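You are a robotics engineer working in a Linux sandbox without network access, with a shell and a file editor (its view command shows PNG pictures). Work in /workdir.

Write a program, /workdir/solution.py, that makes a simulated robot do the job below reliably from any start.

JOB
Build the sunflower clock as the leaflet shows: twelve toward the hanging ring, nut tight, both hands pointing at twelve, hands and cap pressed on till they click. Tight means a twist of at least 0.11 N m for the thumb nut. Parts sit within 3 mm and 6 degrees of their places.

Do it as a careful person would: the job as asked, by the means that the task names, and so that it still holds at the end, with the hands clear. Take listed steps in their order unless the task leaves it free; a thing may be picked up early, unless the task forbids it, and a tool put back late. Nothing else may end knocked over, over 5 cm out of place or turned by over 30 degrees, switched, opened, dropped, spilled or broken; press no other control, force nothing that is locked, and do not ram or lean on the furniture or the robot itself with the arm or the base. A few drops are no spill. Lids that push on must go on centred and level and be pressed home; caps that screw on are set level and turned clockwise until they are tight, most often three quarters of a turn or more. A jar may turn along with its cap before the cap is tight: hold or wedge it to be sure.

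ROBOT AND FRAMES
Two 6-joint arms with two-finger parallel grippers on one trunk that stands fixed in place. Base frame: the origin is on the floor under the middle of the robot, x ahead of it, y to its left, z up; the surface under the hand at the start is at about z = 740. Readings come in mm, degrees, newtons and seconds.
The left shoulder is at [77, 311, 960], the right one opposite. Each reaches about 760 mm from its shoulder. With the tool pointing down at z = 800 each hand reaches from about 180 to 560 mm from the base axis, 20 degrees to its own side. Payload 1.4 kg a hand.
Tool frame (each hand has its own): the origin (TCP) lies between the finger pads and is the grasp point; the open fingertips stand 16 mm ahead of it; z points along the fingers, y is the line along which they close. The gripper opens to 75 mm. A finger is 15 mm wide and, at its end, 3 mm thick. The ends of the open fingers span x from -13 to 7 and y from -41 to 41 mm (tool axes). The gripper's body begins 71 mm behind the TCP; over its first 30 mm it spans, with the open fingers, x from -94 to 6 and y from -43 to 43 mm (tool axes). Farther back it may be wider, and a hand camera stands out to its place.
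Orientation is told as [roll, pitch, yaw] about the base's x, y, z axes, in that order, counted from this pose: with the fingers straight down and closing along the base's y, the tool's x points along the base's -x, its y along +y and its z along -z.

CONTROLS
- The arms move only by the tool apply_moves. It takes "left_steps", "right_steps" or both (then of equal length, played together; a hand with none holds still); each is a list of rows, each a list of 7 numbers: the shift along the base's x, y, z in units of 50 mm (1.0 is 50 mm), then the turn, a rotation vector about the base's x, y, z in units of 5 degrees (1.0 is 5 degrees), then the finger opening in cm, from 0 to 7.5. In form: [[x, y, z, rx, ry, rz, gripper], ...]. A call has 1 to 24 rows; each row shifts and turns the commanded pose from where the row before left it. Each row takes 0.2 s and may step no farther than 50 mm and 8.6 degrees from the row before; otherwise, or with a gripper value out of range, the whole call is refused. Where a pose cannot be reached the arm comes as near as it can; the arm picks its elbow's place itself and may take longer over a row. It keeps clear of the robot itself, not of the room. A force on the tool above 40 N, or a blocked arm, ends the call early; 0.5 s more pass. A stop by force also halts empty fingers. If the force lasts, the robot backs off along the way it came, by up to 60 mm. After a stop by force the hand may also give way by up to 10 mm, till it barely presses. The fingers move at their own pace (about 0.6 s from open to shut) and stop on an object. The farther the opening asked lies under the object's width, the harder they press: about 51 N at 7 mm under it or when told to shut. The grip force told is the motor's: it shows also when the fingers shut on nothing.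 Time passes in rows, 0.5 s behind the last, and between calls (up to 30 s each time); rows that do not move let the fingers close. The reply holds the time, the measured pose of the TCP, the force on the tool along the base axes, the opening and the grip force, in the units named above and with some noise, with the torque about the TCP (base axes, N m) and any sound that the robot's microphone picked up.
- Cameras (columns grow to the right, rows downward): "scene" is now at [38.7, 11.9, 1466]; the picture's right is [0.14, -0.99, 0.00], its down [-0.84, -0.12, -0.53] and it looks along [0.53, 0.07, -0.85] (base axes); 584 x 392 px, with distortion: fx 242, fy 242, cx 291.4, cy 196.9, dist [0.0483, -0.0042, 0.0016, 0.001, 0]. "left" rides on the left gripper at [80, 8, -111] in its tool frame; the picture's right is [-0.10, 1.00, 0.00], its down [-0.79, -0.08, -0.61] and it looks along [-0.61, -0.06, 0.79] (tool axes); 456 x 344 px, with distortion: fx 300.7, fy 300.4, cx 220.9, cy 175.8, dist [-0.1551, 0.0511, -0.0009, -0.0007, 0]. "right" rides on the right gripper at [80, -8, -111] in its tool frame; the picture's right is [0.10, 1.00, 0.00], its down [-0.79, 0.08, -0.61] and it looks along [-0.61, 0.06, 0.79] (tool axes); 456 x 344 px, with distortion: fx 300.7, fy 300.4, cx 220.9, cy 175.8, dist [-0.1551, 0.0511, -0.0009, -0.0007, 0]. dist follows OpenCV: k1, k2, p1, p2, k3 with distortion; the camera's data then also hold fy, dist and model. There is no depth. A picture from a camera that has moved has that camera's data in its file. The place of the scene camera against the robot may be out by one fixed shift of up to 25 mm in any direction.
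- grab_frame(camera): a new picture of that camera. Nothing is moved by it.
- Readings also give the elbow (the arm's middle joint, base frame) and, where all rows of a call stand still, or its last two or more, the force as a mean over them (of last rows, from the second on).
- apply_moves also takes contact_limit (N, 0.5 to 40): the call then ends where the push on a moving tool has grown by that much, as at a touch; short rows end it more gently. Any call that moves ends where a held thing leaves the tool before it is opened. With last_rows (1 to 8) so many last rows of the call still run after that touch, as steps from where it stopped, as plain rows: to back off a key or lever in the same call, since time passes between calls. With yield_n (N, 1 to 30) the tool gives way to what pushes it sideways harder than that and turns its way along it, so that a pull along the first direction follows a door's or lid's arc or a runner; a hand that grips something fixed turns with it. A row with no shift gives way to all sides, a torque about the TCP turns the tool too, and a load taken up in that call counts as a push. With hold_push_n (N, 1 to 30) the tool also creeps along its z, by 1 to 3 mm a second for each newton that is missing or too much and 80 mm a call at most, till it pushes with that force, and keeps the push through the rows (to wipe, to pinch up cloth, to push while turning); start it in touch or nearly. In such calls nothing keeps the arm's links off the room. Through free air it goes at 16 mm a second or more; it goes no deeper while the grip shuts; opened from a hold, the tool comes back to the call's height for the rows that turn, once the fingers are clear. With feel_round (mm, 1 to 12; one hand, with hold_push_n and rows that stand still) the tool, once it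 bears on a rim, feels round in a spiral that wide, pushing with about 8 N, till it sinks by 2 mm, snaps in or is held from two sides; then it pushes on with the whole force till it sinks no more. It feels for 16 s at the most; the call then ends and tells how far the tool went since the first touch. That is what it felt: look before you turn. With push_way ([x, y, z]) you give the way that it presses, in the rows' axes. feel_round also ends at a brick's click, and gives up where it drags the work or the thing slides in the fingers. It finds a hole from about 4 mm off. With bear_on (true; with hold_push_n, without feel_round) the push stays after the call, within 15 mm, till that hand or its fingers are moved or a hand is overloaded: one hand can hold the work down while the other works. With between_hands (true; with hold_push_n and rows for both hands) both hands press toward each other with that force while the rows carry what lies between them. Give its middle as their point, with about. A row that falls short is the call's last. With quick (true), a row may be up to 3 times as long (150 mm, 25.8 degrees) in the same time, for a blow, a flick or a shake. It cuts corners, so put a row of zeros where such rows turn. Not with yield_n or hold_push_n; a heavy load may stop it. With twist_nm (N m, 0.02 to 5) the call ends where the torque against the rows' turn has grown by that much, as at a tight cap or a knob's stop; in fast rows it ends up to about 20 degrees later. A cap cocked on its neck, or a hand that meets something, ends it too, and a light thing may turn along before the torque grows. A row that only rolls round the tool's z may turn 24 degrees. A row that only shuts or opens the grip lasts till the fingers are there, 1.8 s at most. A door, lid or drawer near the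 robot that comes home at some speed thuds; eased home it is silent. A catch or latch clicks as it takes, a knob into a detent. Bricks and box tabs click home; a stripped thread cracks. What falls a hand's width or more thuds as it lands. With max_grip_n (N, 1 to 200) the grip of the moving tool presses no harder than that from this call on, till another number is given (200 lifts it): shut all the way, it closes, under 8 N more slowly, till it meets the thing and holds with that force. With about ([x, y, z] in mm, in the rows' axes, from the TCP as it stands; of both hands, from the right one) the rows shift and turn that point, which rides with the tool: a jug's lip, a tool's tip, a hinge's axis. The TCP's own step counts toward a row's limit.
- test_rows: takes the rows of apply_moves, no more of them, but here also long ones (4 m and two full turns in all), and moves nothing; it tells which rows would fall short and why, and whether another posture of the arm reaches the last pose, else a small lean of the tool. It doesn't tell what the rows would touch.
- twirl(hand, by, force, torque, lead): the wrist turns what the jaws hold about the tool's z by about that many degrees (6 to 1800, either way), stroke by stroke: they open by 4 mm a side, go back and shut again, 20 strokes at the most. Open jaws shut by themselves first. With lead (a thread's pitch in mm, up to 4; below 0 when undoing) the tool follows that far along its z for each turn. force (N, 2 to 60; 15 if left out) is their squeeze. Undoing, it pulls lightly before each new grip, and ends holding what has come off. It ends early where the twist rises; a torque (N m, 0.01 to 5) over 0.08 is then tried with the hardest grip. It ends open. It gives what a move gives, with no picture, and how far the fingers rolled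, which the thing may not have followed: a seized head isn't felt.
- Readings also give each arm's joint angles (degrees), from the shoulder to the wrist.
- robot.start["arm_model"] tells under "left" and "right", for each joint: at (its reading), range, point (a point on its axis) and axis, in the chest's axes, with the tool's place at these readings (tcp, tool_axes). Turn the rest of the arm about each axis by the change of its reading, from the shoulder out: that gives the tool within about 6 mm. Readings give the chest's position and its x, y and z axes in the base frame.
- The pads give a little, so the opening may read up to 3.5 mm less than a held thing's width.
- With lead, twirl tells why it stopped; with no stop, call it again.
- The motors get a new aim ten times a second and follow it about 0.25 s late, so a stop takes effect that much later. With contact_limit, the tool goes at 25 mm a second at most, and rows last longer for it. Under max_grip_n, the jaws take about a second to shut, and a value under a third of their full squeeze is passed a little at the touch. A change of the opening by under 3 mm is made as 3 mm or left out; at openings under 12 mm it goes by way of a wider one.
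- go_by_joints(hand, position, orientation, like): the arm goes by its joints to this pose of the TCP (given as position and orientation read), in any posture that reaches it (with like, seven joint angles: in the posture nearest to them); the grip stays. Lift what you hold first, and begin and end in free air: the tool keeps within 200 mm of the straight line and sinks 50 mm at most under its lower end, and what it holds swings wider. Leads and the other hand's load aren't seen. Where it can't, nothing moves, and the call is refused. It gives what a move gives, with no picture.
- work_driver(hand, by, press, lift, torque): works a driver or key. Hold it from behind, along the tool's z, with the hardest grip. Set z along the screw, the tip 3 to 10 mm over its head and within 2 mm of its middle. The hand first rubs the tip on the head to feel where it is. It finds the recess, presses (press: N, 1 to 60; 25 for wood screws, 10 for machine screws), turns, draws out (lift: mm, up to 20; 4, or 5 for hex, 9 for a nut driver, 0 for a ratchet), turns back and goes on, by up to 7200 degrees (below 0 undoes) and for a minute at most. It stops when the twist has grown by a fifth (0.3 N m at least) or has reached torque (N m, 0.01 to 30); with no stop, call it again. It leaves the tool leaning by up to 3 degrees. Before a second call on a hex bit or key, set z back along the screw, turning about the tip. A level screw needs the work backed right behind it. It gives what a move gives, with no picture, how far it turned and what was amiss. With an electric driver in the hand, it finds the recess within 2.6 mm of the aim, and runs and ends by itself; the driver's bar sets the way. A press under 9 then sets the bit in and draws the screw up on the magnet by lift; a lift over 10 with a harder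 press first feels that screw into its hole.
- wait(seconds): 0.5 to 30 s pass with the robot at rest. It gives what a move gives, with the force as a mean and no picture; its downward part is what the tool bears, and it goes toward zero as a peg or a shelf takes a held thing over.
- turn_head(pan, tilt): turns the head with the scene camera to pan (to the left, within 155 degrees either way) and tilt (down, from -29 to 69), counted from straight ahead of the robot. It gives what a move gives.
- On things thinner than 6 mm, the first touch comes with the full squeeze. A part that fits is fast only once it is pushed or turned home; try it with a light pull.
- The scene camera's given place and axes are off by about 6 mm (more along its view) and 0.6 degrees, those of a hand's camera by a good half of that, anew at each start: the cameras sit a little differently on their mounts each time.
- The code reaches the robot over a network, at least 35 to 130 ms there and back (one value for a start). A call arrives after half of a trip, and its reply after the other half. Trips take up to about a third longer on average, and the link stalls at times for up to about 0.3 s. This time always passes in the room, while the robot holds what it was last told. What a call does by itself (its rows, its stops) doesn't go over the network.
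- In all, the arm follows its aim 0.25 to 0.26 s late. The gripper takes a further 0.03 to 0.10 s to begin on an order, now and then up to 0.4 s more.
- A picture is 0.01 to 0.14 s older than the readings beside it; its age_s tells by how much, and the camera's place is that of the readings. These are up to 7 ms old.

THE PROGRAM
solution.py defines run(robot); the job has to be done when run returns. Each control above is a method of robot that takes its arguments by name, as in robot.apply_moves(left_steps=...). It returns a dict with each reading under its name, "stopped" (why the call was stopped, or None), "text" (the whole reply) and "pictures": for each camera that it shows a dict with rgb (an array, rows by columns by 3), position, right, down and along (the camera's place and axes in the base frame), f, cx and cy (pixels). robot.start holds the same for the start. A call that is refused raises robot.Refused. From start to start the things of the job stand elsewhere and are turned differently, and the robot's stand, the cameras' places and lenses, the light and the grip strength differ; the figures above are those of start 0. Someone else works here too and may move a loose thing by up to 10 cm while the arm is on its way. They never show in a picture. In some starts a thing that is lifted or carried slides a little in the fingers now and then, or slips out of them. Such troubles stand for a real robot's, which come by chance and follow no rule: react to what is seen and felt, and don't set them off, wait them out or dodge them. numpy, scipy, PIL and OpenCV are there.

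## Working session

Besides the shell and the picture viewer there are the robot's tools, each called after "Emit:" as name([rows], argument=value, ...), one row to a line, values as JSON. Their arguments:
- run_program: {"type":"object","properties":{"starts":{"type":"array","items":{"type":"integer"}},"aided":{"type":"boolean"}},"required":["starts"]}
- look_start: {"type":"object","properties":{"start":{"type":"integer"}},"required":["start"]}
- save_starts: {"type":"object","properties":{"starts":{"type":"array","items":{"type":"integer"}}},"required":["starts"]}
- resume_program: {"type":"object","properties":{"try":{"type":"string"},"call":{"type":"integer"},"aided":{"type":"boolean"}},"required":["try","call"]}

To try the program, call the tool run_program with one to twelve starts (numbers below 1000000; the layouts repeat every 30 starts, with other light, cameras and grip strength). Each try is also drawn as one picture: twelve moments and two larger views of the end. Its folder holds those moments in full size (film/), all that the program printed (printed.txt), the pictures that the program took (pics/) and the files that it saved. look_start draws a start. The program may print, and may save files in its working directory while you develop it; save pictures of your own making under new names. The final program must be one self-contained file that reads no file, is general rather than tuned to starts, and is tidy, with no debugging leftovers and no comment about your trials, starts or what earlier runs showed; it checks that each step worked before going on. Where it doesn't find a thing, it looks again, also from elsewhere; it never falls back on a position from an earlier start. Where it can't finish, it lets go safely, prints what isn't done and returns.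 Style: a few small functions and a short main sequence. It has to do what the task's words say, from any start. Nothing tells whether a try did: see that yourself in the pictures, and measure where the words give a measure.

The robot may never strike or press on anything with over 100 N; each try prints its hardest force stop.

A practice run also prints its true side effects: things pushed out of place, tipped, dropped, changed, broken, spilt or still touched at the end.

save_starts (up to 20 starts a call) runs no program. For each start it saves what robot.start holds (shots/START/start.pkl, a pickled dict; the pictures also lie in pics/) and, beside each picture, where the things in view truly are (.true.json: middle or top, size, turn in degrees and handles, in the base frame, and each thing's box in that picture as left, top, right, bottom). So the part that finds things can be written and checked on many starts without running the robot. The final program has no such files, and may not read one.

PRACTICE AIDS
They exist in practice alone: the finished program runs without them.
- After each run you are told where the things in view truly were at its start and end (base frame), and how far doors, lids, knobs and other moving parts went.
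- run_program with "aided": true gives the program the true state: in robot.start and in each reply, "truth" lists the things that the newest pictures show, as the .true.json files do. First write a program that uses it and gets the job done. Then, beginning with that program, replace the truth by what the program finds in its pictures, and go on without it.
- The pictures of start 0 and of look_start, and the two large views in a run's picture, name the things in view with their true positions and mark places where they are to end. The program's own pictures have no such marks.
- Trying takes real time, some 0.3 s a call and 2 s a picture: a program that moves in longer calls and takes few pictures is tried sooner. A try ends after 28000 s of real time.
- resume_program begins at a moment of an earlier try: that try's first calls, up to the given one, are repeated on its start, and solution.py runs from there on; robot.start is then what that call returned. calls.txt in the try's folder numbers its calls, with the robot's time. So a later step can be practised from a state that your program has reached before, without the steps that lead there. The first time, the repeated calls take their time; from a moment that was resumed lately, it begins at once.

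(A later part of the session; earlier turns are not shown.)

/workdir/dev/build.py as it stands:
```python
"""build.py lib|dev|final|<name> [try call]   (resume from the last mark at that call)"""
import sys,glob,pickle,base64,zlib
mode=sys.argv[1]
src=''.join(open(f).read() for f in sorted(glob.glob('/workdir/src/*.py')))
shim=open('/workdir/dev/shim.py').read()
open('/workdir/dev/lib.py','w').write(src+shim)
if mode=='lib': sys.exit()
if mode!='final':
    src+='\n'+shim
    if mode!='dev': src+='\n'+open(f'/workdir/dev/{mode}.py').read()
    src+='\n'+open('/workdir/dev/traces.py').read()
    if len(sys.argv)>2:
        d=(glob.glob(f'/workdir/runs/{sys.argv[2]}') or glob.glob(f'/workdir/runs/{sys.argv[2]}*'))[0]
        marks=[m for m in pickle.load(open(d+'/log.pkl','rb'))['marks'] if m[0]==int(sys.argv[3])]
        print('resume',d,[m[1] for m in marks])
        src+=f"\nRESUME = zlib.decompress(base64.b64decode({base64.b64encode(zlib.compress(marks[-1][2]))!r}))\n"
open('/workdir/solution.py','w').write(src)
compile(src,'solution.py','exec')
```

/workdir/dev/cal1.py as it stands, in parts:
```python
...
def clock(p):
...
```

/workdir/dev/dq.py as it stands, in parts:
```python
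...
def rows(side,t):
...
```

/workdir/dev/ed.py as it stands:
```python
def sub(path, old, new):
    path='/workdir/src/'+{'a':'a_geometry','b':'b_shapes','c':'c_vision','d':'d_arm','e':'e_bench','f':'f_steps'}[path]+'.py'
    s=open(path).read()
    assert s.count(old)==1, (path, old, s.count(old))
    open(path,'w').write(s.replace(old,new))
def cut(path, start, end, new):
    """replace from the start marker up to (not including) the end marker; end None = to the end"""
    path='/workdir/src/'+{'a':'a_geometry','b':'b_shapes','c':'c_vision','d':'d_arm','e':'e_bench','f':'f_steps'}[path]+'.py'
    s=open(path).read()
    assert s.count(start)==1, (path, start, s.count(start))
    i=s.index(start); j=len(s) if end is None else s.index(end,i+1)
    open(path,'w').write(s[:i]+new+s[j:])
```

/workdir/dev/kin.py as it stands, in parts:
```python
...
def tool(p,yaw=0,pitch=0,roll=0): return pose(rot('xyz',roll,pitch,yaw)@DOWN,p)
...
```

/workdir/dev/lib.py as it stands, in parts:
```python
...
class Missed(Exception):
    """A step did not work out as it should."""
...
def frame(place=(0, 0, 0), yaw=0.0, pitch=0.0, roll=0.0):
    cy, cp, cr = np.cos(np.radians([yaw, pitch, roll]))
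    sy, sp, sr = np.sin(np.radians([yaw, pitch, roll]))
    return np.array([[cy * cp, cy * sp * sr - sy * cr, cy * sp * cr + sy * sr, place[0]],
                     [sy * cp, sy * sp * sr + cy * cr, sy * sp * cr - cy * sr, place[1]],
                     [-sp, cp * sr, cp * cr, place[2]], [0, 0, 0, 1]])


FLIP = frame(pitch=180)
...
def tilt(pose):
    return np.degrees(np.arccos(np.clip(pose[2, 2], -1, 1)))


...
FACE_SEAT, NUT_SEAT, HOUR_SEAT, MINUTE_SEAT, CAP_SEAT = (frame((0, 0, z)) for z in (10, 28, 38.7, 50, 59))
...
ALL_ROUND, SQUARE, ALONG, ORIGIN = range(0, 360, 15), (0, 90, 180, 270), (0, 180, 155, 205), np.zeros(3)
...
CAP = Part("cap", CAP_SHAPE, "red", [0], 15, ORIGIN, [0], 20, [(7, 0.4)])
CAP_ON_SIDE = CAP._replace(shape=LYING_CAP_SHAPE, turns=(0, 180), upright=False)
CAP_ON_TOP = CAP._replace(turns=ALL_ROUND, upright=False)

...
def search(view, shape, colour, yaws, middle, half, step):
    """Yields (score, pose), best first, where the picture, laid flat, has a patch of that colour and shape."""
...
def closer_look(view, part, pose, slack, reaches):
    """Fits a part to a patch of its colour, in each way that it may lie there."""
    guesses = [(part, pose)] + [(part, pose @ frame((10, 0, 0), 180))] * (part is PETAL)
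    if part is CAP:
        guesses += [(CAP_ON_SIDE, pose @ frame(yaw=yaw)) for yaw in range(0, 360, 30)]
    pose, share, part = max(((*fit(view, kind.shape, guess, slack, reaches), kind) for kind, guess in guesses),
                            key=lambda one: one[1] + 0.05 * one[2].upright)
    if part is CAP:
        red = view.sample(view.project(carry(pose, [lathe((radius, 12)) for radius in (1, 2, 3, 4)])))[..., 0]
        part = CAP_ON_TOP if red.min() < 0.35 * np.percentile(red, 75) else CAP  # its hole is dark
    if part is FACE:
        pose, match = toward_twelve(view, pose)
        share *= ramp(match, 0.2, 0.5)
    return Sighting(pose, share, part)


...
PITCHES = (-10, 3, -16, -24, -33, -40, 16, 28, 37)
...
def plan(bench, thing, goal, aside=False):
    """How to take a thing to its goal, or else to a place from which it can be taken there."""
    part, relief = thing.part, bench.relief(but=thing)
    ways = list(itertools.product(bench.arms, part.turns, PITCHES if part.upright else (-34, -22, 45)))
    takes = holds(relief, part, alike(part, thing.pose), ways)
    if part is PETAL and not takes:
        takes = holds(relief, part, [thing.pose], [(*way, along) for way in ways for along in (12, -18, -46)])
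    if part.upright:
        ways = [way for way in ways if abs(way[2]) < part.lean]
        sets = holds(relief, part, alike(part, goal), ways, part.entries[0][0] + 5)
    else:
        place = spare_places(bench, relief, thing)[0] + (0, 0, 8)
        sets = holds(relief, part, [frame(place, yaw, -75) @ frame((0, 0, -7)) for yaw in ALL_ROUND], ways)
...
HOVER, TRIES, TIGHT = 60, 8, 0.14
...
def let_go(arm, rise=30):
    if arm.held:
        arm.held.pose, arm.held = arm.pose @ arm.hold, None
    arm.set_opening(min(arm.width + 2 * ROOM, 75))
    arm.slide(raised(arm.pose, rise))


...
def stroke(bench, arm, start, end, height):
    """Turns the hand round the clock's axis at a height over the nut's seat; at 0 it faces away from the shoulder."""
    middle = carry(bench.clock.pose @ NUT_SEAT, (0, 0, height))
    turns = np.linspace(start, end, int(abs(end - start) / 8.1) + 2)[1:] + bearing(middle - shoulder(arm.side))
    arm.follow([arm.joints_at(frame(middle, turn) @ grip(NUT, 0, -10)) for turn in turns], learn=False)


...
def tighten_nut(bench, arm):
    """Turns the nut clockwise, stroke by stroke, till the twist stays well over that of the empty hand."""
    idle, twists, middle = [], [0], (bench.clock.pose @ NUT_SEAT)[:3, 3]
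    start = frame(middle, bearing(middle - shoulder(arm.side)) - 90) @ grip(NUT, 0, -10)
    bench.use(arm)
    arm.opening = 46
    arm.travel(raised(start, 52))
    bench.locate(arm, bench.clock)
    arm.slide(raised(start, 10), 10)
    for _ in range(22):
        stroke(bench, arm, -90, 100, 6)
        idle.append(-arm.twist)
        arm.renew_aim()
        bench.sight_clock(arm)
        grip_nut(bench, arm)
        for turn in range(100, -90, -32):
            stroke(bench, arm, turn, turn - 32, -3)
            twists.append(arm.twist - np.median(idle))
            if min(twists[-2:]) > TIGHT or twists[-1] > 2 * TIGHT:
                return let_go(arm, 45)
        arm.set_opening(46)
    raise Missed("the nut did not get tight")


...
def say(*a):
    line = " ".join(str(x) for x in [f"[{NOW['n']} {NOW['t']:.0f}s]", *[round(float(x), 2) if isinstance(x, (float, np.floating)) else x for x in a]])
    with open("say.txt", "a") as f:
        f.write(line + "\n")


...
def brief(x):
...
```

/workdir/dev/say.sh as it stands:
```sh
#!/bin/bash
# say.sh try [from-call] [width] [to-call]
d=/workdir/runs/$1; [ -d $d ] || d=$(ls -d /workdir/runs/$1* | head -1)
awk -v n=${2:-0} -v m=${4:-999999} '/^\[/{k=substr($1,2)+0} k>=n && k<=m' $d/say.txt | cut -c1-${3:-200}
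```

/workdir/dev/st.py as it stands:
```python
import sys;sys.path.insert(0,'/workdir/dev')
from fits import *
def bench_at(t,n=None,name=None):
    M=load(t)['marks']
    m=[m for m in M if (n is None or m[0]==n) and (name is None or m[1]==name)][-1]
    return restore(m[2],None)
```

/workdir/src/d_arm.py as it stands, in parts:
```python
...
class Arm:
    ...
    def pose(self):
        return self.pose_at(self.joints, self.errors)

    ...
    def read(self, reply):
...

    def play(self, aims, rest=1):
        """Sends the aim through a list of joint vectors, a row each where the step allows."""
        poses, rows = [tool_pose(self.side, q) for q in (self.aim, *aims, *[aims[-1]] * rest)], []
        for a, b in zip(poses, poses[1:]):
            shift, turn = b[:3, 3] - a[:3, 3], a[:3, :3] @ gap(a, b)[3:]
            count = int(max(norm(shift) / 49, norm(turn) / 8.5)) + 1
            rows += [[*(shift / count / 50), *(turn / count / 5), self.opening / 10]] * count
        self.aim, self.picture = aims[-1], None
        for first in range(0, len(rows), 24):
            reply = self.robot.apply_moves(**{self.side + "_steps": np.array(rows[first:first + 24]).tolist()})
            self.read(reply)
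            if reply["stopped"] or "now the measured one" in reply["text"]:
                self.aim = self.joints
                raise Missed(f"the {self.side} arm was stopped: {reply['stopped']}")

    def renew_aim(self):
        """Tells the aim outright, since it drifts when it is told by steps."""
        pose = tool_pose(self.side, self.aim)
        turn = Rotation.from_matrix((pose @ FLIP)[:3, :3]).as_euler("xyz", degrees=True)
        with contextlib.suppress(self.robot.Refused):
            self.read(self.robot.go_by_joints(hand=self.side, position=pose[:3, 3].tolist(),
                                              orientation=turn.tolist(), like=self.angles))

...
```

```bash
cd /workdir/dev; python3 - <<'EOF'
from ed import *
sub('c','red.min() < 0.35 *','red.min() < 0.57 *')
sub('b','CAP_ON_TOP = CAP._replace(turns=ALL_ROUND, upright=False)','CAP_ON_TOP = CAP._replace(upright=False)')
sub('e','''    ways = list(itertools.product(bench.arms, part.turns, PITCHES if part.upright else (-34, -22, 45)))
''','''    stances = itertools.product(part.turns, PITCHES) if part.upright else ((180, -34), (180, -22), (0, 45))
    ways = [(arm, *stance) for stance in stances for arm in bench.arms]
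''')
EOF
python3 build.py lib; cat > t3.py <<'EOF'
from st import *
import time
for n in (1056,1248,1423):
  for side in (0,1):
    b=bench_at('039_start111',n,'press_on')
    th=b.loose[0]; th.part=CAP_ON_SIDE if side else CAP_ON_TOP
    for yaw in (0,100,200):
        th.pose=frame(th.pose[:3,3]*(1,1,0)+(0,0,740 if n==1056 else 749),yaw)
        t=time.time();p=plan(b,th,b.clock.pose@CAP_SEAT)
        print(n,side,brief(p),'tilt',round(tilt(p.target)),'set lean',round(tilt(p.target@inv(th.pose)@p.tool@FLIP)),round(time.time()-t,1))
EOF
python3 t3.py
```

```text
1056 0 move L tool[440.9 551.  756.8  30. ] lean 34 to[448.4 473.5 755.2 -60. ] tilt 75 set lean 41 0.1
1056 0 move L tool[441.7 549.9 756.8  40. ] lean 34 to[448.4 473.5 755.2 -60. ] tilt 75 set lean 41 0.1
1056 0 move L tool[441.3 550.4 756.8  35. ] lean 34 to[448.4 473.5 755.2 -60. ] tilt 75 set lean 41 0.1
1056 1 drag L tool[463.7 534.4 756.   30.1] lean 15 to[ 425.7  572.4  756.  -143.3] tilt 165 set lean 151 0.5
1056 1 drag L tool[465.1 533.6 756.   30. ] lean 15 to[ 427.1  571.5  756.  -143.5] tilt 165 set lean 156 0.5
1056 1 move L tool[440.4 552.1 756.8  20. ] lean 34 to[448.4 473.5 755.2 -60. ] tilt 75 set lean 41 0.1
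1248 0 move L tool[439.2 475.6 765.8  30. ] lean 34 to[448.4 473.5 755.2 -60. ] tilt 75 set lean 41 0.1
1248 0 move L tool[438.9 476.2 765.8  25. ] lean 34 to[448.4 473.5 755.2 -60. ] tilt 75 set lean 41 0.1
1248 0 move L tool[438.7 476.8 765.8  20. ] lean 34 to[448.4 473.5 755.2 -60. ] tilt 75 set lean 41 0.1
1248 1 drag L tool[422.5 497.3 765.   28.6] lean 15 to[ 460.6  459.3  765.  -158.3] tilt 165 set lean 151 0.8
1248 1 move L tool[444.8 483.3 766.1 -80. ] lean 22 to[ 445.   479.4  749.  -150. ] tilt 0 set lean 22 0.2
1248 1 move L tool[438.7 476.8 765.8  20. ] lean 34 to[448.4 473.5 755.2 -60. ] tilt 75 set lean 41 0.1
1423 0 move L tool[443.4 471.  765.8  30. ] lean 34 to[448.4 473.5 755.2 -60. ] tilt 75 set lean 41 0.1
1423 0 move L tool[443.1 471.5 765.8  25. ] lean 34 to[448.4 473.5 755.2 -60. ] tilt 75 set lean 41 0.1
1423 0 move L tool[442.9 472.1 765.8  20. ] lean 34 to[448.4 473.5 755.2 -60. ] tilt 75 set lean 41 0.1
1423 1 drag L tool[426.7 492.7 765.   27.7] lean 15 to[ 464.8  454.7  765.  -159.1] tilt 165 set lean 151 0.9
1423 1 move L tool[449.  478.7 766.1 -80. ] lean 22 to[ 445.   479.4  749.  -150. ] tilt 0 set lean 22 0.2
1423 1 move L tool[442.9 472.1 765.8  20. ] lean 34 to[448.4 473.5 755.2 -60. ] tilt 75 set lean 41 0.1
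```

```bash
cd /workdir/dev; for d in ../runs/039_*; do echo -n "$(basename $d): "; python3 - $d <<'EOF'
import sys,re,numpy as np
L=[l for l in open(sys.argv[1]+'/say.txt') if '   stroke' in l]
idle=[];tw=[]
for l in L:
    m=re.search(r'stroke (-?\d+) tw (\S+) Tz (\S+)',l); e,t=int(m[1]),float(m[2])
    if e==100: idle.append(-t)
    else: tw.append((t-np.median(idle),float(m[3]),re.search(r'\[\(\[(.*?)\]',l)))
print(len(idle),'idle',round(np.median(idle),3),'max run',round(max(x[0] for x in tw[:-3]),2),'last',[round(x[0],2) for x in tw[-4:]],'Tz',[x[1] for x in tw[-3:]])
EOF
done; grep -h "nut\|turn" ../runs/039_start111/printed.txt | head; ls ../runs/039_start111
```

```text
039_start102: 12 idle 0.14 max run 0.07 last [np.float64(0.02), np.float64(-0.04), np.float64(0.13), np.float64(0.32)] Tz [0.05, 0.19, 0.38]
039_start103: 12 idle 0.125 max run 0.1 last [np.float64(0.03), np.float64(0.02), np.float64(0.14), np.float64(0.28)] Tz [0.12, 0.18, 0.31]
039_start106: 12 idle 0.16 max run 0.06 last [np.float64(0.01), np.float64(0.06), np.float64(0.14), np.float64(0.33)] Tz [0.16, 0.24, 0.4]
039_start107: 12 idle 0.155 max run 0.07 last [np.float64(0.01), np.float64(0.13), np.float64(0.18), np.float64(0.41)] Tz [0.19, 0.24, 0.48]
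039_start111: 12 idle 0.12 max run 0.08 last [np.float64(0.06), np.float64(0.01), np.float64(0.11), np.float64(0.29)] Tz [0.07, 0.15, 0.34]
039_start115: 12 idle 0.125 max run 0.06 last [np.float64(-0.01), np.float64(0.12), np.float64(0.28), np.float64(0.32)] Tz [0.17, 0.3, 0.35]
039_start118: 12 idle 0.145 max run 0.08 last [np.float64(0.04), np.float64(-0.01), np.float64(0.12), np.float64(0.27)] Tz [0.09, 0.2, 0.33]
039_start119: 12 idle 0.12 max run 0.1 last [np.float64(0.03), np.float64(-0.01), np.float64(0.09), np.float64(0.31)] Tz [0.07, 0.11, 0.34]
039_start91: 12 idle 0.145 max run 0.05 last [np.float64(-0.04), np.float64(0.06), np.float64(0.16), np.float64(0.4)] Tz [0.14, 0.21, 0.45]
039_start94: 12 idle 0.13 max run 0.09 last [np.float64(0.02), np.float64(0.1), np.float64(0.25), np.float64(0.55)] Tz [0.16, 0.29, 0.59]
039_start95: 12 idle 0.15 max run 0.1 last [np.float64(-0.03), np.float64(0.1), np.float64(0.23), np.float64(0.37)] Tz [0.2, 0.29, 0.4]
039_start98: 12 idle 0.14 max run 0.12 last [np.float64(-0.01), np.float64(0.02), np.float64(0.14), np.float64(0.3)] Tz [0.1, 0.19, 0.39]
calls.txt
film
film.png
log.pkl
pics
printed.txt
say.txt
solution.py
```

```bash
cd /workdir/dev; ./say.sh 039_start118 36 200 56 | grep -v errors | cut -c1-220; echo; ./say.sh 039_start118 645 170 668 | grep -v "errors\|edge" ; echo; ./say.sh 039_start115 520 170 552 | grep -v "errors\|edge"; echo;  ./say.sh 039_start98 548 170 570 | grep -v "errors"
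```

```text
[37 53s]   found clock [520.4 106.3 775.9  -0.9] true [541.0, 108.0, 794.0] -91.0 tilt 0
[38 53s]   found clock [529.3 110.9 775.9  -0.9] true [541.0, 108.0, 794.0] -91.0 tilt 0
[38 53s] gather 
[39 53s] survey missing [] tray [533.9 110.6 749.   -1. ] clock [529.3 110.9 775.9  -0.9] face[ 601.5 -130.6  750.8   -1. ] petal[666.7 506.5 745.8 -56.6] petal[567.9 461.6 749.2  88.9] petal[334.9 -2
[39 53s] set_petal 
[39 53s] centre_clock 
[39 53s] fetch  petal[334.9 -20.4 739.4 -96.4] [453.4 -33.5 773.  -67.5]
[42 66s]   located petal[336.2 -22.5 739.2 -97.4] tilt 1.98 true [333.0, -24.0, 745.0] -98.0 tilt 0
[42 66s]   -> drag R tool[349.8 -79.7 756.   37.2] lean 15 to[ 325.8   10.8  756.  -130.5]
[42 66s] drag petal[336.2 -22.5 739.2 -97.4] R [ 349.8  -79.7  756.  -142.8] [ 325.8   10.8  756.  -130.5]
[43 70s]    poke tip [353.  -77.2 764.5] aimed [351.6 -78.3 765. ] F [0.  0.9 2.4]
[44 73s]    poke tip [352.1 -77.7 745.1] aimed [351.6 -78.3 734. ] F [-2.   0.2 11.2]
[45 76s]    >> apply_moves stopped in row 12 (right hand): the force on the tool passed its limit at 40 N (the readings are from after the stop); the commanded pose is now the measured one
[45 76s]   MISSED in drag the right arm was stopped: stopped in row 12 (right hand): the force on the tool passed its limit at 40 N (the readings are from after the stop); the commanded pose is now th
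[45 76s] free_hand  L
[47 78s] free_hand  R
[49 81s] set_petal 
[49 81s] centre_clock 
[49 81s] fetch  petal[336.2 -22.5 739.2 -97.4] [453.4 -33.5 773.  -67.5]
[52 86s]   located petal[330.7 -14.2 738.9 -98.6] tilt 1.89 true [330.0, -17.0, 745.0] -100.0 tilt 0
[52 86s]   -> drag R tool[351.3 -63.  756.   39.1] lean 15 to[ 337.5  -11.   756.  -133.8]
[52 86s] drag petal[330.7 -14.2 738.9 -98.6] R [ 351.3  -63.   756.  -140.9] [ 337.5  -11.   756.  -133.8]
[53 92s]    poke tip [354.7 -61.6 767. ] aimed [353.  -61.6 765. ] F [1.  1.7 2.6]
[54 94s]    poke tip [353.9 -62.2 739.2] aimed [353.  -61.6 734. ] F [-2.5 -1.2  8.4]
[55 97s]    poke tip [350.2 -56.6 739.1] aimed [339.   -9.4 725. ] F [ -0.9 -13.2  13.1]
[56 98s]    poke tip [323.5 -28.4 767.8] aimed [350.2 -56.6 769.1] F [ 0.2 -0.8 -3. ]

[645 689s]   clock [418.7  41.  774.7   2.6] d [-0.9  0.8  2.  -0.  -0.4  0.8] tilt 0.05 share 0.84 true [431.0, 44.0, 794.0] -88.0 tilt 0
[645 689s]   seated True petal [ 0.5  0.4  0.4 -0.6 -0.2 -0.1] share 0.98 TRUE [0.7 0.  0. ] yaw 1 tilt 0
[645 689s] strays 
[648 693s]   clock [420.8  44.7 773.3   2.8] d [ 2.3  3.7 -1.4  0.   0.1  0.2] tilt 0.15 share 0.72 true [431.0, 44.0, 794.0] -88.0 tilt 0
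[648 693s]   seated True petal [ 0.3  0.9 -0.3 -1.   0.8  0.8] share 0.93 TRUE [-1.7  0.5  0. ] yaw 0 tilt 0
[648 693s]   seated True petal [ 0.8  0.5 -0.  -0.6  0.2  0.2] share 0.95 TRUE [ 0.1 -0.2  0. ] yaw -0 tilt 0
[648 693s]   seated True petal [0.4 0.1 0.2 0.1 0.2 0.9] share 0.85 TRUE [-0.7 -0.   0. ] yaw 0 tilt 0
[648 693s]   seated True petal [ 1.2 -0.4 -0.   1.2 -0.3 -0.1] share 0.88 TRUE [0.2 1.2 0. ] yaw -0 tilt 0
[648 693s]   seated True petal [ 0.2  0.2  0.7  0.8  0.3 -0.2] share 0.95 TRUE [0.5 1.  0. ] yaw -0 tilt 0
[648 693s]   seated True petal [-0.6 -0.5 -0.1  0.5  0.5 -0.4] share 0.88 TRUE [-0.  -0.2  0. ] yaw 0 tilt 0
[648 693s]   seated True petal [-0.6 -0.   0.5 -0.4  0.2  0.7] share 0.87 TRUE [0.2 0.5 0. ] yaw 0 tilt 0
[648 693s]   seated True petal [-0.1  1.3 -0.6 -0.8  0.   0.2] share 0.97 TRUE [0.7 0.  0. ] yaw 1 tilt 0
[651 698s]   found clock [422.   46.9 773.3   2. ] true [431.0, 44.0, 794.0] -88.0 tilt 0
[651 698s] set_face 
[654 704s]   clock [421.6  43.6 773.5   2.7] d [-0.5 -3.3  0.2  0.2 -0.2  0.7] tilt 0.22 share 0.87 true [431.0, 44.0, 794.0] -88.0 tilt 0
[654 704s]   located clock back[421.6  43.3 773.3   2.7] tilt 0.11 true [431.0, 44.0, 794.0] -88.0 tilt 0
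[654 704s] fetch  face[ 601.5 -130.6  750.8   -1. ] [421.6  43.3 783.3   2.7]
[657 709s]   located face[ 605.8 -134.   746.7    0.1] tilt 0.58 true [604.0, -134.0, 758.0] -91.0 tilt 0
[657 709s]   -> set R tool[ 601.2 -135.   768.8   15.4] lean 24 to[421.6  43.3 783.3   2.7]
[657 709s] lift  face[ 605.8 -134.   746.7    0.1] R [ 601.2 -135.   768.8 -164.6]
[659 711s]   MISSED in sight the face is not where it was
[659 711s] free_hand  L
[661 714s] free_hand  R
[663 717s] set_face 
[666 721s]   clock [421.8  44.3 773.5   2.8] d [0.3 1.  0.2 0.1 0.1 0.1] tilt 0.18 share 0.84 true [431.0, 44.0, 794.0] -88.0 tilt 0
[666 721s]   located clock back[421.8  44.1 773.4   2.8] tilt 0.13 true [431.0, 44.0, 794.0] -88.0 tilt 0
[666 721s] fetch  face[ 605.8 -134.   746.7    0.1] [421.8  44.1 783.4   2.8]

[533 575s]   lower -> True
[533 575s] mount  L [-78.5  32.5   0.  157.5]
[536 578s]   clock [444.5  44.3 774.    1.7] d [-0.4  0.1  1.1  0.  -0.2 -0.1] tilt 0.12 share 0.8 true [458.0, 44.0, 794.0] -89.0 tilt 0
[536 578s]   seated True petal [-0.4  0.4  0.3  0.  -0.1  0.6] share 0.99 TRUE [-0.4  0.8  0. ] yaw 2 tilt 0
[536 578s] set_petal 
[536 578s] centre_clock 
[536 578s] fetch  petal[724.1 405.1 740.4 -96.5] [ 367.     9.5  774.2 -155.8]
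[536 578s]   MISSED in close_in the petal is out of reach
[536 578s] free_hand  L
[538 587s] free_hand  R
[540 589s] gather 
[543 593s] survey missing ['petal'] tray [557.6 109.6 749.   -0.2] clock [444.5  44.3 774.    1.7] face[ 629.4 -131.3  750.5   -0.4] hour hand[ 442.1 -226.8  748.5   -0.3
[546 599s] survey missing ['petal'] tray [557.6 109.6 749.   -0.2] clock [444.5  44.3 774.    1.7] face[ 629.4 -131.3  750.5   -0.4] hour hand[ 442.1 -226.8  748.5   -0.3
[549 603s] survey missing ['petal'] tray [557.6 109.6 749.   -0.2] clock [444.5  44.3 774.    1.7] face[ 629.4 -131.3  750.5   -0.4] hour hand[ 442.1 -226.8  748.5   -0.3
[552 608s] survey missing ['petal'] tray [557.6 109.6 749.   -0.2] clock [444.5  44.3 774.    1.7] face[ 629.4 -131.3  750.5   -0.4] hour hand[ 442.1 -226.8  748.5   -0.3

[549 601s]      edge [-0.88  0.26 -2.  ] -0.0 z -0.35 sh 0.81 lag [ 0.   2.1 -0.1  0.7 -1.   0.4] F [-2.2  1.6  5.4]
[551 603s]      edge [-0.86  0.27 -2.  ] -0.0 z -0.39 sh 0.78 lag [ 0.1  2.4  0.  -0.8 -1.1  0.4] F [-5.6  3.6  6.9]
[552 603s]   lower -> False
[552 603s] mount  L [-78.5  32.5   0.  157.5]
[555 606s]   clock [444.9  43.5 774.1   1.6] d [ 1.2  0.5  2.2 -0.1 -0.3  0.1] tilt 0.26 share 0.86 true [457.0, 44.0, 794.0] -89.0 tilt 0
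[555 606s]   seated True petal [-0.9 -0.1 -0.1 -0.  -0.1  0.3] share 0.99 TRUE [-1.  -0.5  0. ] yaw 0 tilt 0
[555 606s] set_petal 
[555 606s] centre_clock 
[555 606s] fetch  petal[719.8 370.2 746.3 -12.4] [ 367.3    8.8  774.4 -155.9]
[558 612s]   located petal[713.5 365.2 749.1 -13. ] tilt 0.23 true [713.0, 364.0, 754.0] -13.0 tilt 0
[558 612s]   -> move L tool[667.9 375.7 765.5 -13.2] lean 40 to[550.  363.5 749.   90. ]
[558 612s] lift  petal[713.5 365.2 749.1 -13. ] L [667.9 375.7 765.5 166.8]
[560 615s]   sight petal[714.2 364.7 751.4 -13. ] 1.0
[561 616s]      edge [  0.35  -3.6  -12.68] 0.0 z -2.97 sh 1.0 lag [-0.1  2.4 -1.3  0.3 -1.1 -0.7] F [0.3 0.8 1.1]
[561 616s]   MISSED in pick the fingers did not get down beside the petal
[561 616s] free_hand  L
[563 619s] free_hand  R
[565 622s] set_petal 
[565 622s] centre_clock 
[565 622s] fetch  petal[714.2 364.7 751.4 -13. ] [ 367.3    8.8  774.4 -155.9]
[568 625s]   located petal[713.8 364.6 748.3 -12.9] tilt 0.48 true [713.0, 364.0, 754.0] -13.0 tilt 0
[568 625s]   -> move L tool[668.3 374.9 764.8 -13.3] lean 40 to[550.  363.5 749.   90. ]
[568 625s] lift  petal[713.8 364.6 748.3 -12.9] L [668.3 374.9 764.8 166.7]
[570 628s]   sight petal[713.7 366.3 748.4 -12.8] 1.0
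```

```bash
cd /workdir/dev; ./say.sh 039_start102 225 170 272 | grep -v "errors" ; echo; ./say.sh 039_start95 560 170 600 | grep -v "errors"
```

```text
[225 261s]      edge [-0.46  0.71 -2.  ] -0.0 z 7.12 sh 0.84 lag [ 0.   1.8  0.1 -1.1  0.5  0.6] F [-2.6  2.1  2.3]
[227 262s]      edge [-0.77  0.73 -2.  ] -0.0 z 2.38 sh 0.86 lag [0.  1.5 0.1 0.3 0.6 0.6] F [-4.2  3.3  1.8]
[228 262s]   lower -> True
[229 263s]      edge [ 1.4  -0.81  0.  ] -0.0 z 2.25 sh 0.84 lag [-0.1  1.5  0.1 -1.2  0.6  0.5] F [-3.6  1.9  1.8]
[231 264s]      edge [ 0.53 -0.22 -2.  ] -0.0 z 1.45 sh 0.86 lag [-0.   1.6  0.2 -1.2  0.6  0.5] F [-2.9  2.2  2. ]
[233 266s]      edge [-0.43  0.34 -2.  ] -0.0 z 1.56 sh 0.85 lag [ 0.   1.9  0.1 -1.   0.6  0.5] F [-0.3  0.   3. ]
[235 267s]      edge [-1.32  0.7   0.  ] -0.0 z 0.86 sh 0.83 lag [0.1 1.8 0.  0.9 0.5 0.5] F [-5.6  2.9  1.9]
[237 268s]      edge [-1.14  0.59  0.  ] -0.0 z 0.78 sh 0.83 lag [-0.   1.8  0.2  1.2  0.5  0.5] F [-4.1  2.5  2.4]
[239 270s]      edge [-1.11  0.57  0.  ] -0.0 z 0.79 sh 0.87 lag [-0.   1.7  0.2  1.3  0.5  0.5] F [-3.1  1.9  1.7]
[241 271s]      edge [-1.16  0.59  0.  ] -0.0 z 0.69 sh 0.84 lag [-0.   1.7  0.2  1.4  0.4  0.5] F [-2.2  1.9  2.9]
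[243 272s]      edge [-1.09  0.52  0.  ] -0.0 z 0.54 sh 0.84 lag [ 0.1  1.7  0.1  1.4 -0.4  0.5] F [-5.5  3.5  2.1]
[245 273s]      edge [-1.05  0.5  -2.  ] -0.0 z 0.23 sh 0.86 lag [ 0.1  1.9  0.1  1.2 -0.5  0.5] F [-4.7  2.6  2.7]
[247 274s]      edge [-0.98  0.47 -2.  ] -0.0 z 0.14 sh 0.85 lag [ 0.1  2.1  0.1  1.2 -0.6  0.5] F [-2.5  2.1  2.8]
[249 276s]      edge [-1.   0.5 -2. ] -0.0 z -0.03 sh 0.83 lag [-0.1  2.4  0.2  1.2 -0.5  0.5] F [-2.5  2.   3.2]
[250 276s]   lower -> False
[250 276s] mount  L [ 78.5 -32.5   0.  -22.5]
[253 279s]   clock [447.8  47.6 775.5   1.1] d [ 0.2 -1.1  2.6 -0.2 -0.2 -0.4] tilt 0.5 share 0.89 true [459.0, 50.0, 794.0] -89.0 tilt 0
[253 279s]   seated False petal [ 2.2 -0.  -0.1  0.4 -0.2  0.3] share 1.0 TRUE [2.  0.1 0. ] yaw 0 tilt 0
[253 279s]   MISSED in mount the petal does not sit right
[253 279s] free_hand  L
[255 282s] free_hand  R
[257 285s] set_petal 
[257 285s] centre_clock 
[257 285s] fetch  petal[528.   17.9 773.5 -20.7] [527.   16.6 775.1 -21.4]
[260 288s]   located petal[528.4  16.  772.9 -21.2] tilt 0.14 true [528.0, 18.0, 778.0] -21.0 tilt 0
[260 288s]   -> set L tool[531.5  14.7 790.  -21.2] lean 24 to[527.   16.6 775.1 -21.4]
[260 288s] lift  petal[528.4  16.  772.9 -21.2] L [531.5  14.7 790.  158.8]
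[262 290s]   sight petal[529.5  18.6 773.  -21.1] 1.0
[263 291s]      edge [  1.39   1.82 -18.12] 0.0 z 1.85 sh 1.0 lag [ 0.   1.4  0.1 -1.6  0.8 -0.7] F [-6.7  3.4  4.9]
[264 292s]      edge [ 3.75 -0.98  0.  ] 0.0 z 1.95 sh 1.0 lag [-0.   1.4  0.  -2.5  1.2 -0.7] F [-4.1  1.6  4.1]
[265 294s]      edge [ 3.54 -1.07  0.  ] 0.0 z 1.97 sh 1.0 lag [ 0.1  1.2  0.  -1.4  0.6 -0.7] F [-6.5  3.1  2.2]
[266 295s]      edge [-3.08  0.96  0.  ] 0.0 z 1.95 sh 1.0 lag [ 0.   1.2 -0.   1.5 -0.5 -0.6] F [-2.5  1.1  1.9]
[267 296s]      edge [-2.66  1.51  0.  ] 0.0 z 1.85 sh 1.0 lag [-0.   1.2  0.1  2.1 -0.5 -0.6] F [-5.7  3.6  1.6]
[268 297s]      edge [ 0  0 -5] 0.0 z 1.85 sh 1.0 lag [ 0.   1.8  0.  -1.6 -0.5 -0.6] F [-8.5  4.6  1.7]
[269 298s]      edge [ 0  0 -5] 0.0 z 1.55 sh 1.0 lag [ 0.   2.3 -0.  -1.9 -0.5 -0.7] F [-7.1  4.5  4.7]
[270 299s]   picked at [12.5 -1.9  1.1] w 43.5 F [-5.9  3.5  4.6]
[271 299s]   hold [15.   0.3 12.5] d [-0.9 -1.5 -0.6  0.9 -0.4 -2.2] share 0.98 at [528.3  17.2 772.2 -23.2] tilt 1.0 true [526.0, 17.0, 778.0] -24.0 tilt 0
[272 301s] approach  L [ 78.5 -32.5   0.  -22.5]

[560 608s]      edge [-1.02  0.91  0.  ] -0.0 z 7.49 sh 0.89 lag [ 0.   1.3 -0.1  0.9 -0.5  0.5] F [-1.5  1.4  1.1]
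[562 609s]      edge [0.13 0.81 0.  ] -0.0 z 7.0 sh 0.85 lag [-0.   1.2 -0.2  0.7  0.7  0.6] F [-2.4  2.6  1.4]
[564 610s]      edge [ 1.04 -0.04  0.  ] -0.0 z 7.03 sh 0.89 lag [ 0.   1.2 -0.2 -1.1  0.9  0.5] F [-4.3  3.   1.8]
[566 611s]      edge [ 1.02 -0.06 -2.  ] -0.0 z 7.31 sh 0.88 lag [ 0.1  1.5 -0.2 -1.1  0.8  0.5] F [-2.3  2.1  2.3]
[568 612s]      edge [-0.84  0.35 -2.  ] -0.0 z 6.92 sh 0.9 lag [ 0.1  1.7 -0.1 -1.1 -0.5  0.5] F [-2.1  2.   3. ]
[570 614s]      edge [-0.64  0.22 -2.  ] -0.0 z 1.05 sh 0.85 lag [-0.   1.2 -0.1 -0.8 -0.5  0.5] F [-2.2  1.4  1.1]
[571 614s]   lower -> True
[572 615s]      edge [ 0.62 -0.52  0.  ] -0.0 z 1.03 sh 0.81 lag [-0.   1.2 -0.1 -1.2 -0.4  0.5] F [-4.5  3.3  3.2]
[574 616s]      edge [ 0.37 -0.42 -2.  ] -0.0 z 0.94 sh 0.83 lag [ 0.1  1.5 -0.1 -1.5 -0.5  0.5] F [-2.1  2.8  3.4]
[576 617s]      edge [ 0.36 -0.38 -2.  ] -0.0 z 0.84 sh 0.82 lag [ 0.   1.7 -0.1 -1.8 -0.4  0.5] F [-2.7  4.   4.5]
[578 618s]      edge [ 0.34 -0.35 -2.  ] -0.0 z 0.64 sh 0.82 lag [-0.   2.  -0.1 -2.1 -0.5  0.5] F [-4.3  4.5  4.9]
[580 620s]      edge [ 0.19 -0.27 -2.  ] -0.0 z 0.56 sh 0.81 lag [-0.   2.3 -0.2 -2.1 -0.5  0.5] F [-3.3  3.4  5.4]
[582 621s]      edge [ 0.12 -0.16 -2.  ] -0.0 z 0.45 sh 0.86 lag [ 0.1  2.5 -0.2 -2.1 -0.5  0.5] F [-2.6  2.9  6.9]
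[583 621s]   lower -> True
[583 621s] mount  L [ -78.5  -32.5    0.  -157.5]
[586 624s]   clock [448.3  44.8 774.8   2.3] d [ 0.3 -0.9  1.7 -0.2  0.2 -0.1] tilt 0.24 share 0.87 true [458.0, 47.0, 794.0] -88.0 tilt 0
[586 624s]   seated False petal [ 1.4  0.7  2.5  0.5 -1.6 -1. ] share 0.83 TRUE [-0.6 -0.5  0. ] yaw 1 tilt 0
[586 624s]   MISSED in mount the petal does not sit right
[586 624s] free_hand  L
[588 628s] free_hand  R
[590 630s] set_petal 
[590 630s] centre_clock 
[590 630s] fetch  petal[ 370.9    9.9  773.  -154.9] [ 371.2    9.2  774.9 -155.2]
[595 641s]   located petal[ 370.8   13.5  773.2 -154.7] tilt 0.82 true [369.0, 12.0, 778.0] -155.0 tilt 0
[595 641s]   -> set R tool[362.7   9.9 790.   25.4] lean 10 to[ 371.2    9.2  774.9 -155.2]
[595 641s] lift  petal[ 370.8   13.5  773.2 -154.7] R [ 362.7    9.9  790.  -154.6]
[597 643s]   sight petal[ 369.9   14.3  772.8 -154.6] 0.98
[598 644s]      edge [ -3.15  -0.22 -17.77] 0.0 z 4.7 sh 0.98 lag [ 0.1  1.3  0.1 -0.4  0.7 -0.9] F [-0.2 -0.5  2. ]
[599 645s]      edge [-0.9   1.05  0.  ] 0.0 z 4.68 sh 0.98 lag [ 0.1  1.3 -0.  -0.3  0.7 -0.6] F [-0.9 -1.6  0.8]
[600 646s]      edge [ 0  0 -5] 0.0 z 0.97 sh 0.98 lag [ 0.   1.5  0.  -0.6  0.7 -0.6] F [-1.5 -2.1  2.2]
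```

```bash
cd /workdir/runs; grep -h ">>" 03[3-9]*/say.txt | sed 's/^\[[0-9]* [0-9]*s\] *>> //; s/[0-9]\+/N/g' | cut -c1-130 | sort | uniq -c | sort -rn | head -20; grep -H "not in the hand\|left the\|slip\|thud" 03[3-9]*/say.txt | cut -c1-200 | head -30
```

```text
     73 apply_moves heard: snap
      8 apply_moves stopped in row N (right hand): the arm was blocked (hand on something outside); the commanded pose is now the measured
      4 apply_moves stopped in row N (right hand): the force on the tool passed its limit at N N (the readings are from after the stop); t
      4 apply_moves stopped in row N (left hand): the force on the tool passed its limit at N N (the readings are from after the stop); th
      4 apply_moves left hand out of reach, approached as far as the arm can: row N (row N: the arm can't take that pose from this posture
      2 go_by_joints stopped (left hand): the held thing left the tool; the commanded pose is now the measured one
      2 apply_moves stopped in row N (right hand): the held thing left the tool; the commanded pose is now the measured one
      2 apply_moves stopped in row N (left hand): the held thing left the tool; the commanded pose is now the measured one
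      2 apply_moves stopped in row N (left hand): the arm was blocked (hand on something outside); the commanded pose is now the measured 
      1 apply_moves stopped in row N (left hand): the arm was blocked; the commanded pose is now the measured one
      1 apply_moves left hand out of reach, approached as far as the arm can: row N (row N: the arm would meet the robot's body; short by 
      1 apply_moves left hand out of reach, approached as far as the arm can: row N (row N: joint N at its end (N is at the shoulder); sho
036_start43/say.txt:[437 570s]    >> apply_moves stopped in row 6 (left hand): the held thing left the tool; the commanded pose is now the measured one
036_start43/say.txt:[437 570s]   MISSED in set_down the left arm was stopped: stopped in row 6 (left hand): the held thing left the tool; the commanded pose is now the measured one
036_start43/say.txt:[591 763s]   MISSED in sight_hold the petal is not in the hand
036_start44/say.txt:[576 770s]   MISSED in sight_hold the petal is not in the hand
036_start47/say.txt:[1099 1074s]   MISSED in sight_hold the petal is not in the hand
036_start51/say.txt:[659 823s]   MISSED in sight_hold the petal is not in the hand
036_start53/say.txt:[445 608s]    >> go_by_joints stopped (left hand): the held thing left the tool; the commanded pose is now the measured one
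036_start53/say.txt:[576 795s]    >> apply_moves stopped in row 7 (right hand): the held thing left the tool; the commanded pose is now the measured one
036_start53/say.txt:[576 795s]   MISSED in approach the right arm was stopped: stopped in row 7 (right hand): the held thing left the tool; the commanded pose is now the measured one
036_start59/say.txt:[641 824s]    >> apply_moves stopped in row 7 (right hand): the held thing left the tool; the commanded pose is now the measured one
036_start59/say.txt:[641 824s]   MISSED in set_down the right arm was stopped: stopped in row 7 (right hand): the held thing left the tool; the commanded pose is now the measured one
036_start59/say.txt:[1048 1193s]   MISSED in sight_hold the petal is not in the hand
038_start79/say.txt:[781 1052s]    >> apply_moves stopped in row 7 (left hand): the held thing left the tool; the commanded pose is now the measured one
038_start79/say.txt:[781 1052s]   MISSED in stroke the left arm was stopped: stopped in row 7 (left hand): the held thing left the tool; the commanded pose is now the measured one
039_start118/say.txt:[72 124s]    >> go_by_joints stopped (left hand): the held thing left the tool; the commanded pose is now the measured one
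```

```bash
cd /workdir/runs; grep -h "MISSED" 03[5-9]*/say.txt | sed 's/^\[[0-9]* [0-9]*s\] *//; s/[0-9]\+/N/g' | cut -c1-110 | sort | uniq -c | sort -rn | head -40; ls -d 03[5-9]* | wc -l; cat 039_start106/printed.txt
```

```text
     49 MISSED in fetch the petal can't be brought to its place
     39 MISSED in locate the petal is not where it was
     18 MISSED in close_in the petal is out of reach
     15 MISSED in insert the petal did not go in
     11 MISSED in press_on the hour hand did not click
      8 MISSED in insert the cap did not go in
      6 MISSED in sight the petal is not where it was
      6 MISSED in pick the clock back was not caught
      6 MISSED in mount the petal does not sit right
      6 MISSED in close_in no grip on the petal was found
      5 MISSED in sight_hold the petal is not in the hand
      4 MISSED in press_on the cap did not click
      4 MISSED in pick the fingers did not get down beside the petal
      3 MISSED in set_petal the petal was not found
      3 MISSED in set_face the face did not go over the pin
      3 MISSED in edge the left arm was stopped: stopped in row N (left hand): the force on the tool passed its limit 
      3 MISSED in close_in no grip on the face was found
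      2 MISSED in press_on the minute hand did not click
      2 MISSED in pick the right arm was stopped: stopped in row N (right hand): the force on the tool passed its limi
      2 MISSED in fetch the cap can't be brought to its place
      1 MISSED in stroke the left arm was stopped: stopped in row N (left hand): the held thing left the tool; the com
      1 MISSED in sight_clock the clock is not where it was
      1 MISSED in sight the face is not where it was
      1 MISSED in set_down the right arm was stopped: stopped in row N (right hand): the held thing left the tool; the
      1 MISSED in set_down the left arm was stopped: stopped in row N (left hand): the held thing left the tool; the c
      1 MISSED in pick the left arm was stopped: stopped in row N (left hand): the force on the tool passed its limit 
      1 MISSED in pick the fingers did not get down beside the face
      1 MISSED in insert the minute hand did not go in
      1 MISSED in edge the right arm was stopped: stopped in row N (right hand): the force on the tool passed its limi
      1 MISSED in drag the right arm was stopped: stopped in row N (right hand): the force on the tool passed its limi
      1 MISSED in close_in no grip on the minute hand was found
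      1 MISSED in approach the right arm was stopped: stopped in row N (right hand): the held thing left the tool; the
49
Missed: the hour hand did not click.
Missed: the hour hand did not click.
Missed: the hour hand did not click.
Missed: the hour hand did not click.
Missed: the minute hand did not click.
Missed: the left arm was stopped: stopped in row 1 (left hand): the force on the tool passed its limit at 40 N (the readings are from after the stop); the commanded pose is now the measured one.
The clock is built.
calls 1526 sim 1755.8 real 4796 cpu 126
```

```bash
cd /workdir/runs; python3 - <<'EOF'
import glob,re,numpy as np
n=0
for d in sorted(glob.glob('03[5-9]*')):
    try: L=open(d+'/say.txt').read().split('\n')
    except: continue
    part=''
    for i,l in enumerate(L):
        m=re.search(r'\] lift  ([a-z ]+)\[',l)
        if m: part=m[1]
        if ']   hold' in l and 'picked' not in L[i-1]:
            v=np.array(re.search(r' d \[(.*?)\]',l)[1].split(),float); n+=1
            if np.abs(v[:3]).max()>1.3 or np.abs(v[3:]).max()>2: print(d,l.split(']')[0],part,v,re.search(r'share (\S+)',l)[1])
print(n)
EOF
```

```text
035_start3 [283 362s petal [-0.2  0.2 -3.2 -0.1 -4.4 -0.4] 0.86
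036_start43 [639 827s petal [-1.1 -0.1  1.6 -0.   0.5 -0.1] 0.64
036_start51 [738 949s petal [ 0.8  0.  -1.5  0.1 -0.6  0.1] 0.36
036_start53 [264 371s petal [ 0.1 -0.1 -4.7 -0.2 -4.8  0.4] 0.83
038_start74 [332 416s petal [ 1.8 -0.3 -0.6  0.1  0.7 -0.4] 0.95
038_start89 [156 239s petal [-0.4 -0.  -0.3  0.1 -3.   0.1] 0.96
039_start102 [202 246s petal [ 1.7 -0.3 -1.4  0.  -0.5  0. ] 0.95
039_start119 [986 1170s minute hand [ 1.6  0.1 -0.7 -0.   0.2 -0.1] 0.92
039_start91 [259 324s petal [-2.  -0.4  1.7 -0.2  0.9  0.3] 0.8
508
```

```bash
cd /workdir/dev; python3 - <<'EOF'
from ed import *
# stops
sub('d','''            reply = self.robot.apply_moves(**{self.side + "_steps": np.array(rows[first:first + 24]).tolist()})
            self.read(reply)
            if reply["stopped"] or "now the measured one" in reply["text"]:
                self.aim = self.joints
                raise Missed(f"the {self.side} arm was stopped: {reply['stopped']}")
''','''            self.check(self.robot.apply_moves(**{self.side + "_steps": np.array(rows[first:first + 24]).tolist()}))
''')
sub('d','''    def play(self, aims, rest=1):''','''    def check(self, reply):
        """Reads the reply to a move, which has to have run to its end."""
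        self.read(reply)
        if reply["stopped"] or "now the measured one" in reply["text"]:
            self.aim = self.joints
            raise Missed(f"the {self.side} arm was stopped ({reply['stopped']})")

    def play(self, aims, rest=1):''')
sub('d','''            self.read(self.robot.go_by_joints(hand=self.side, position=pose[:3, 3].tolist(),
                                              orientation=turn.tolist(), like=self.angles))''','''            self.check(self.robot.go_by_joints(hand=self.side, position=pose[:3, 3].tolist(),
                                               orientation=turn.tolist(), like=self.angles))''')
# nut
sub('f','''        for turn in range(100, -90, -32):
            stroke(bench, arm, turn, turn - 32, -3)
            twists.append(arm.twist - np.median(idle))
            if min(twists[-2:]) > TIGHT or twists[-1] > 2 * TIGHT:
                return let_go(arm, 45)
''','''        turn = 100
        while turn > -70:
            step = 32 if twists[-1] < TIGHT / 2 else 16
            stroke(bench, arm, turn, turn - step, -3)
            turn -= step
            twists.append(arm.twist - np.median(idle))
            if min(twists[-3:]) > TIGHT or twists[-1] > 2 * TIGHT:
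                return let_go(arm, 45)
''')
EOF
grep -h "go_by_joints" ../runs/03[5-9]*/say.txt | cut -c1-150 | sort | uniq | head; grep -h "seated.*hand" ../runs/039*/say.txt | sed 's/.*TRUE//' | awk '{print $(NF-2)}' | sort -n | uniq -c | tr '\n' ' '
```

```text
[445 608s]    >> go_by_joints stopped (left hand): the held thing left the tool; the commanded pose is now the measured one
[72 124s]    >> go_by_joints stopped (left hand): the held thing left the tool; the commanded pose is now the measured one
      1 -2       5 -1      12 0       7 1 
```

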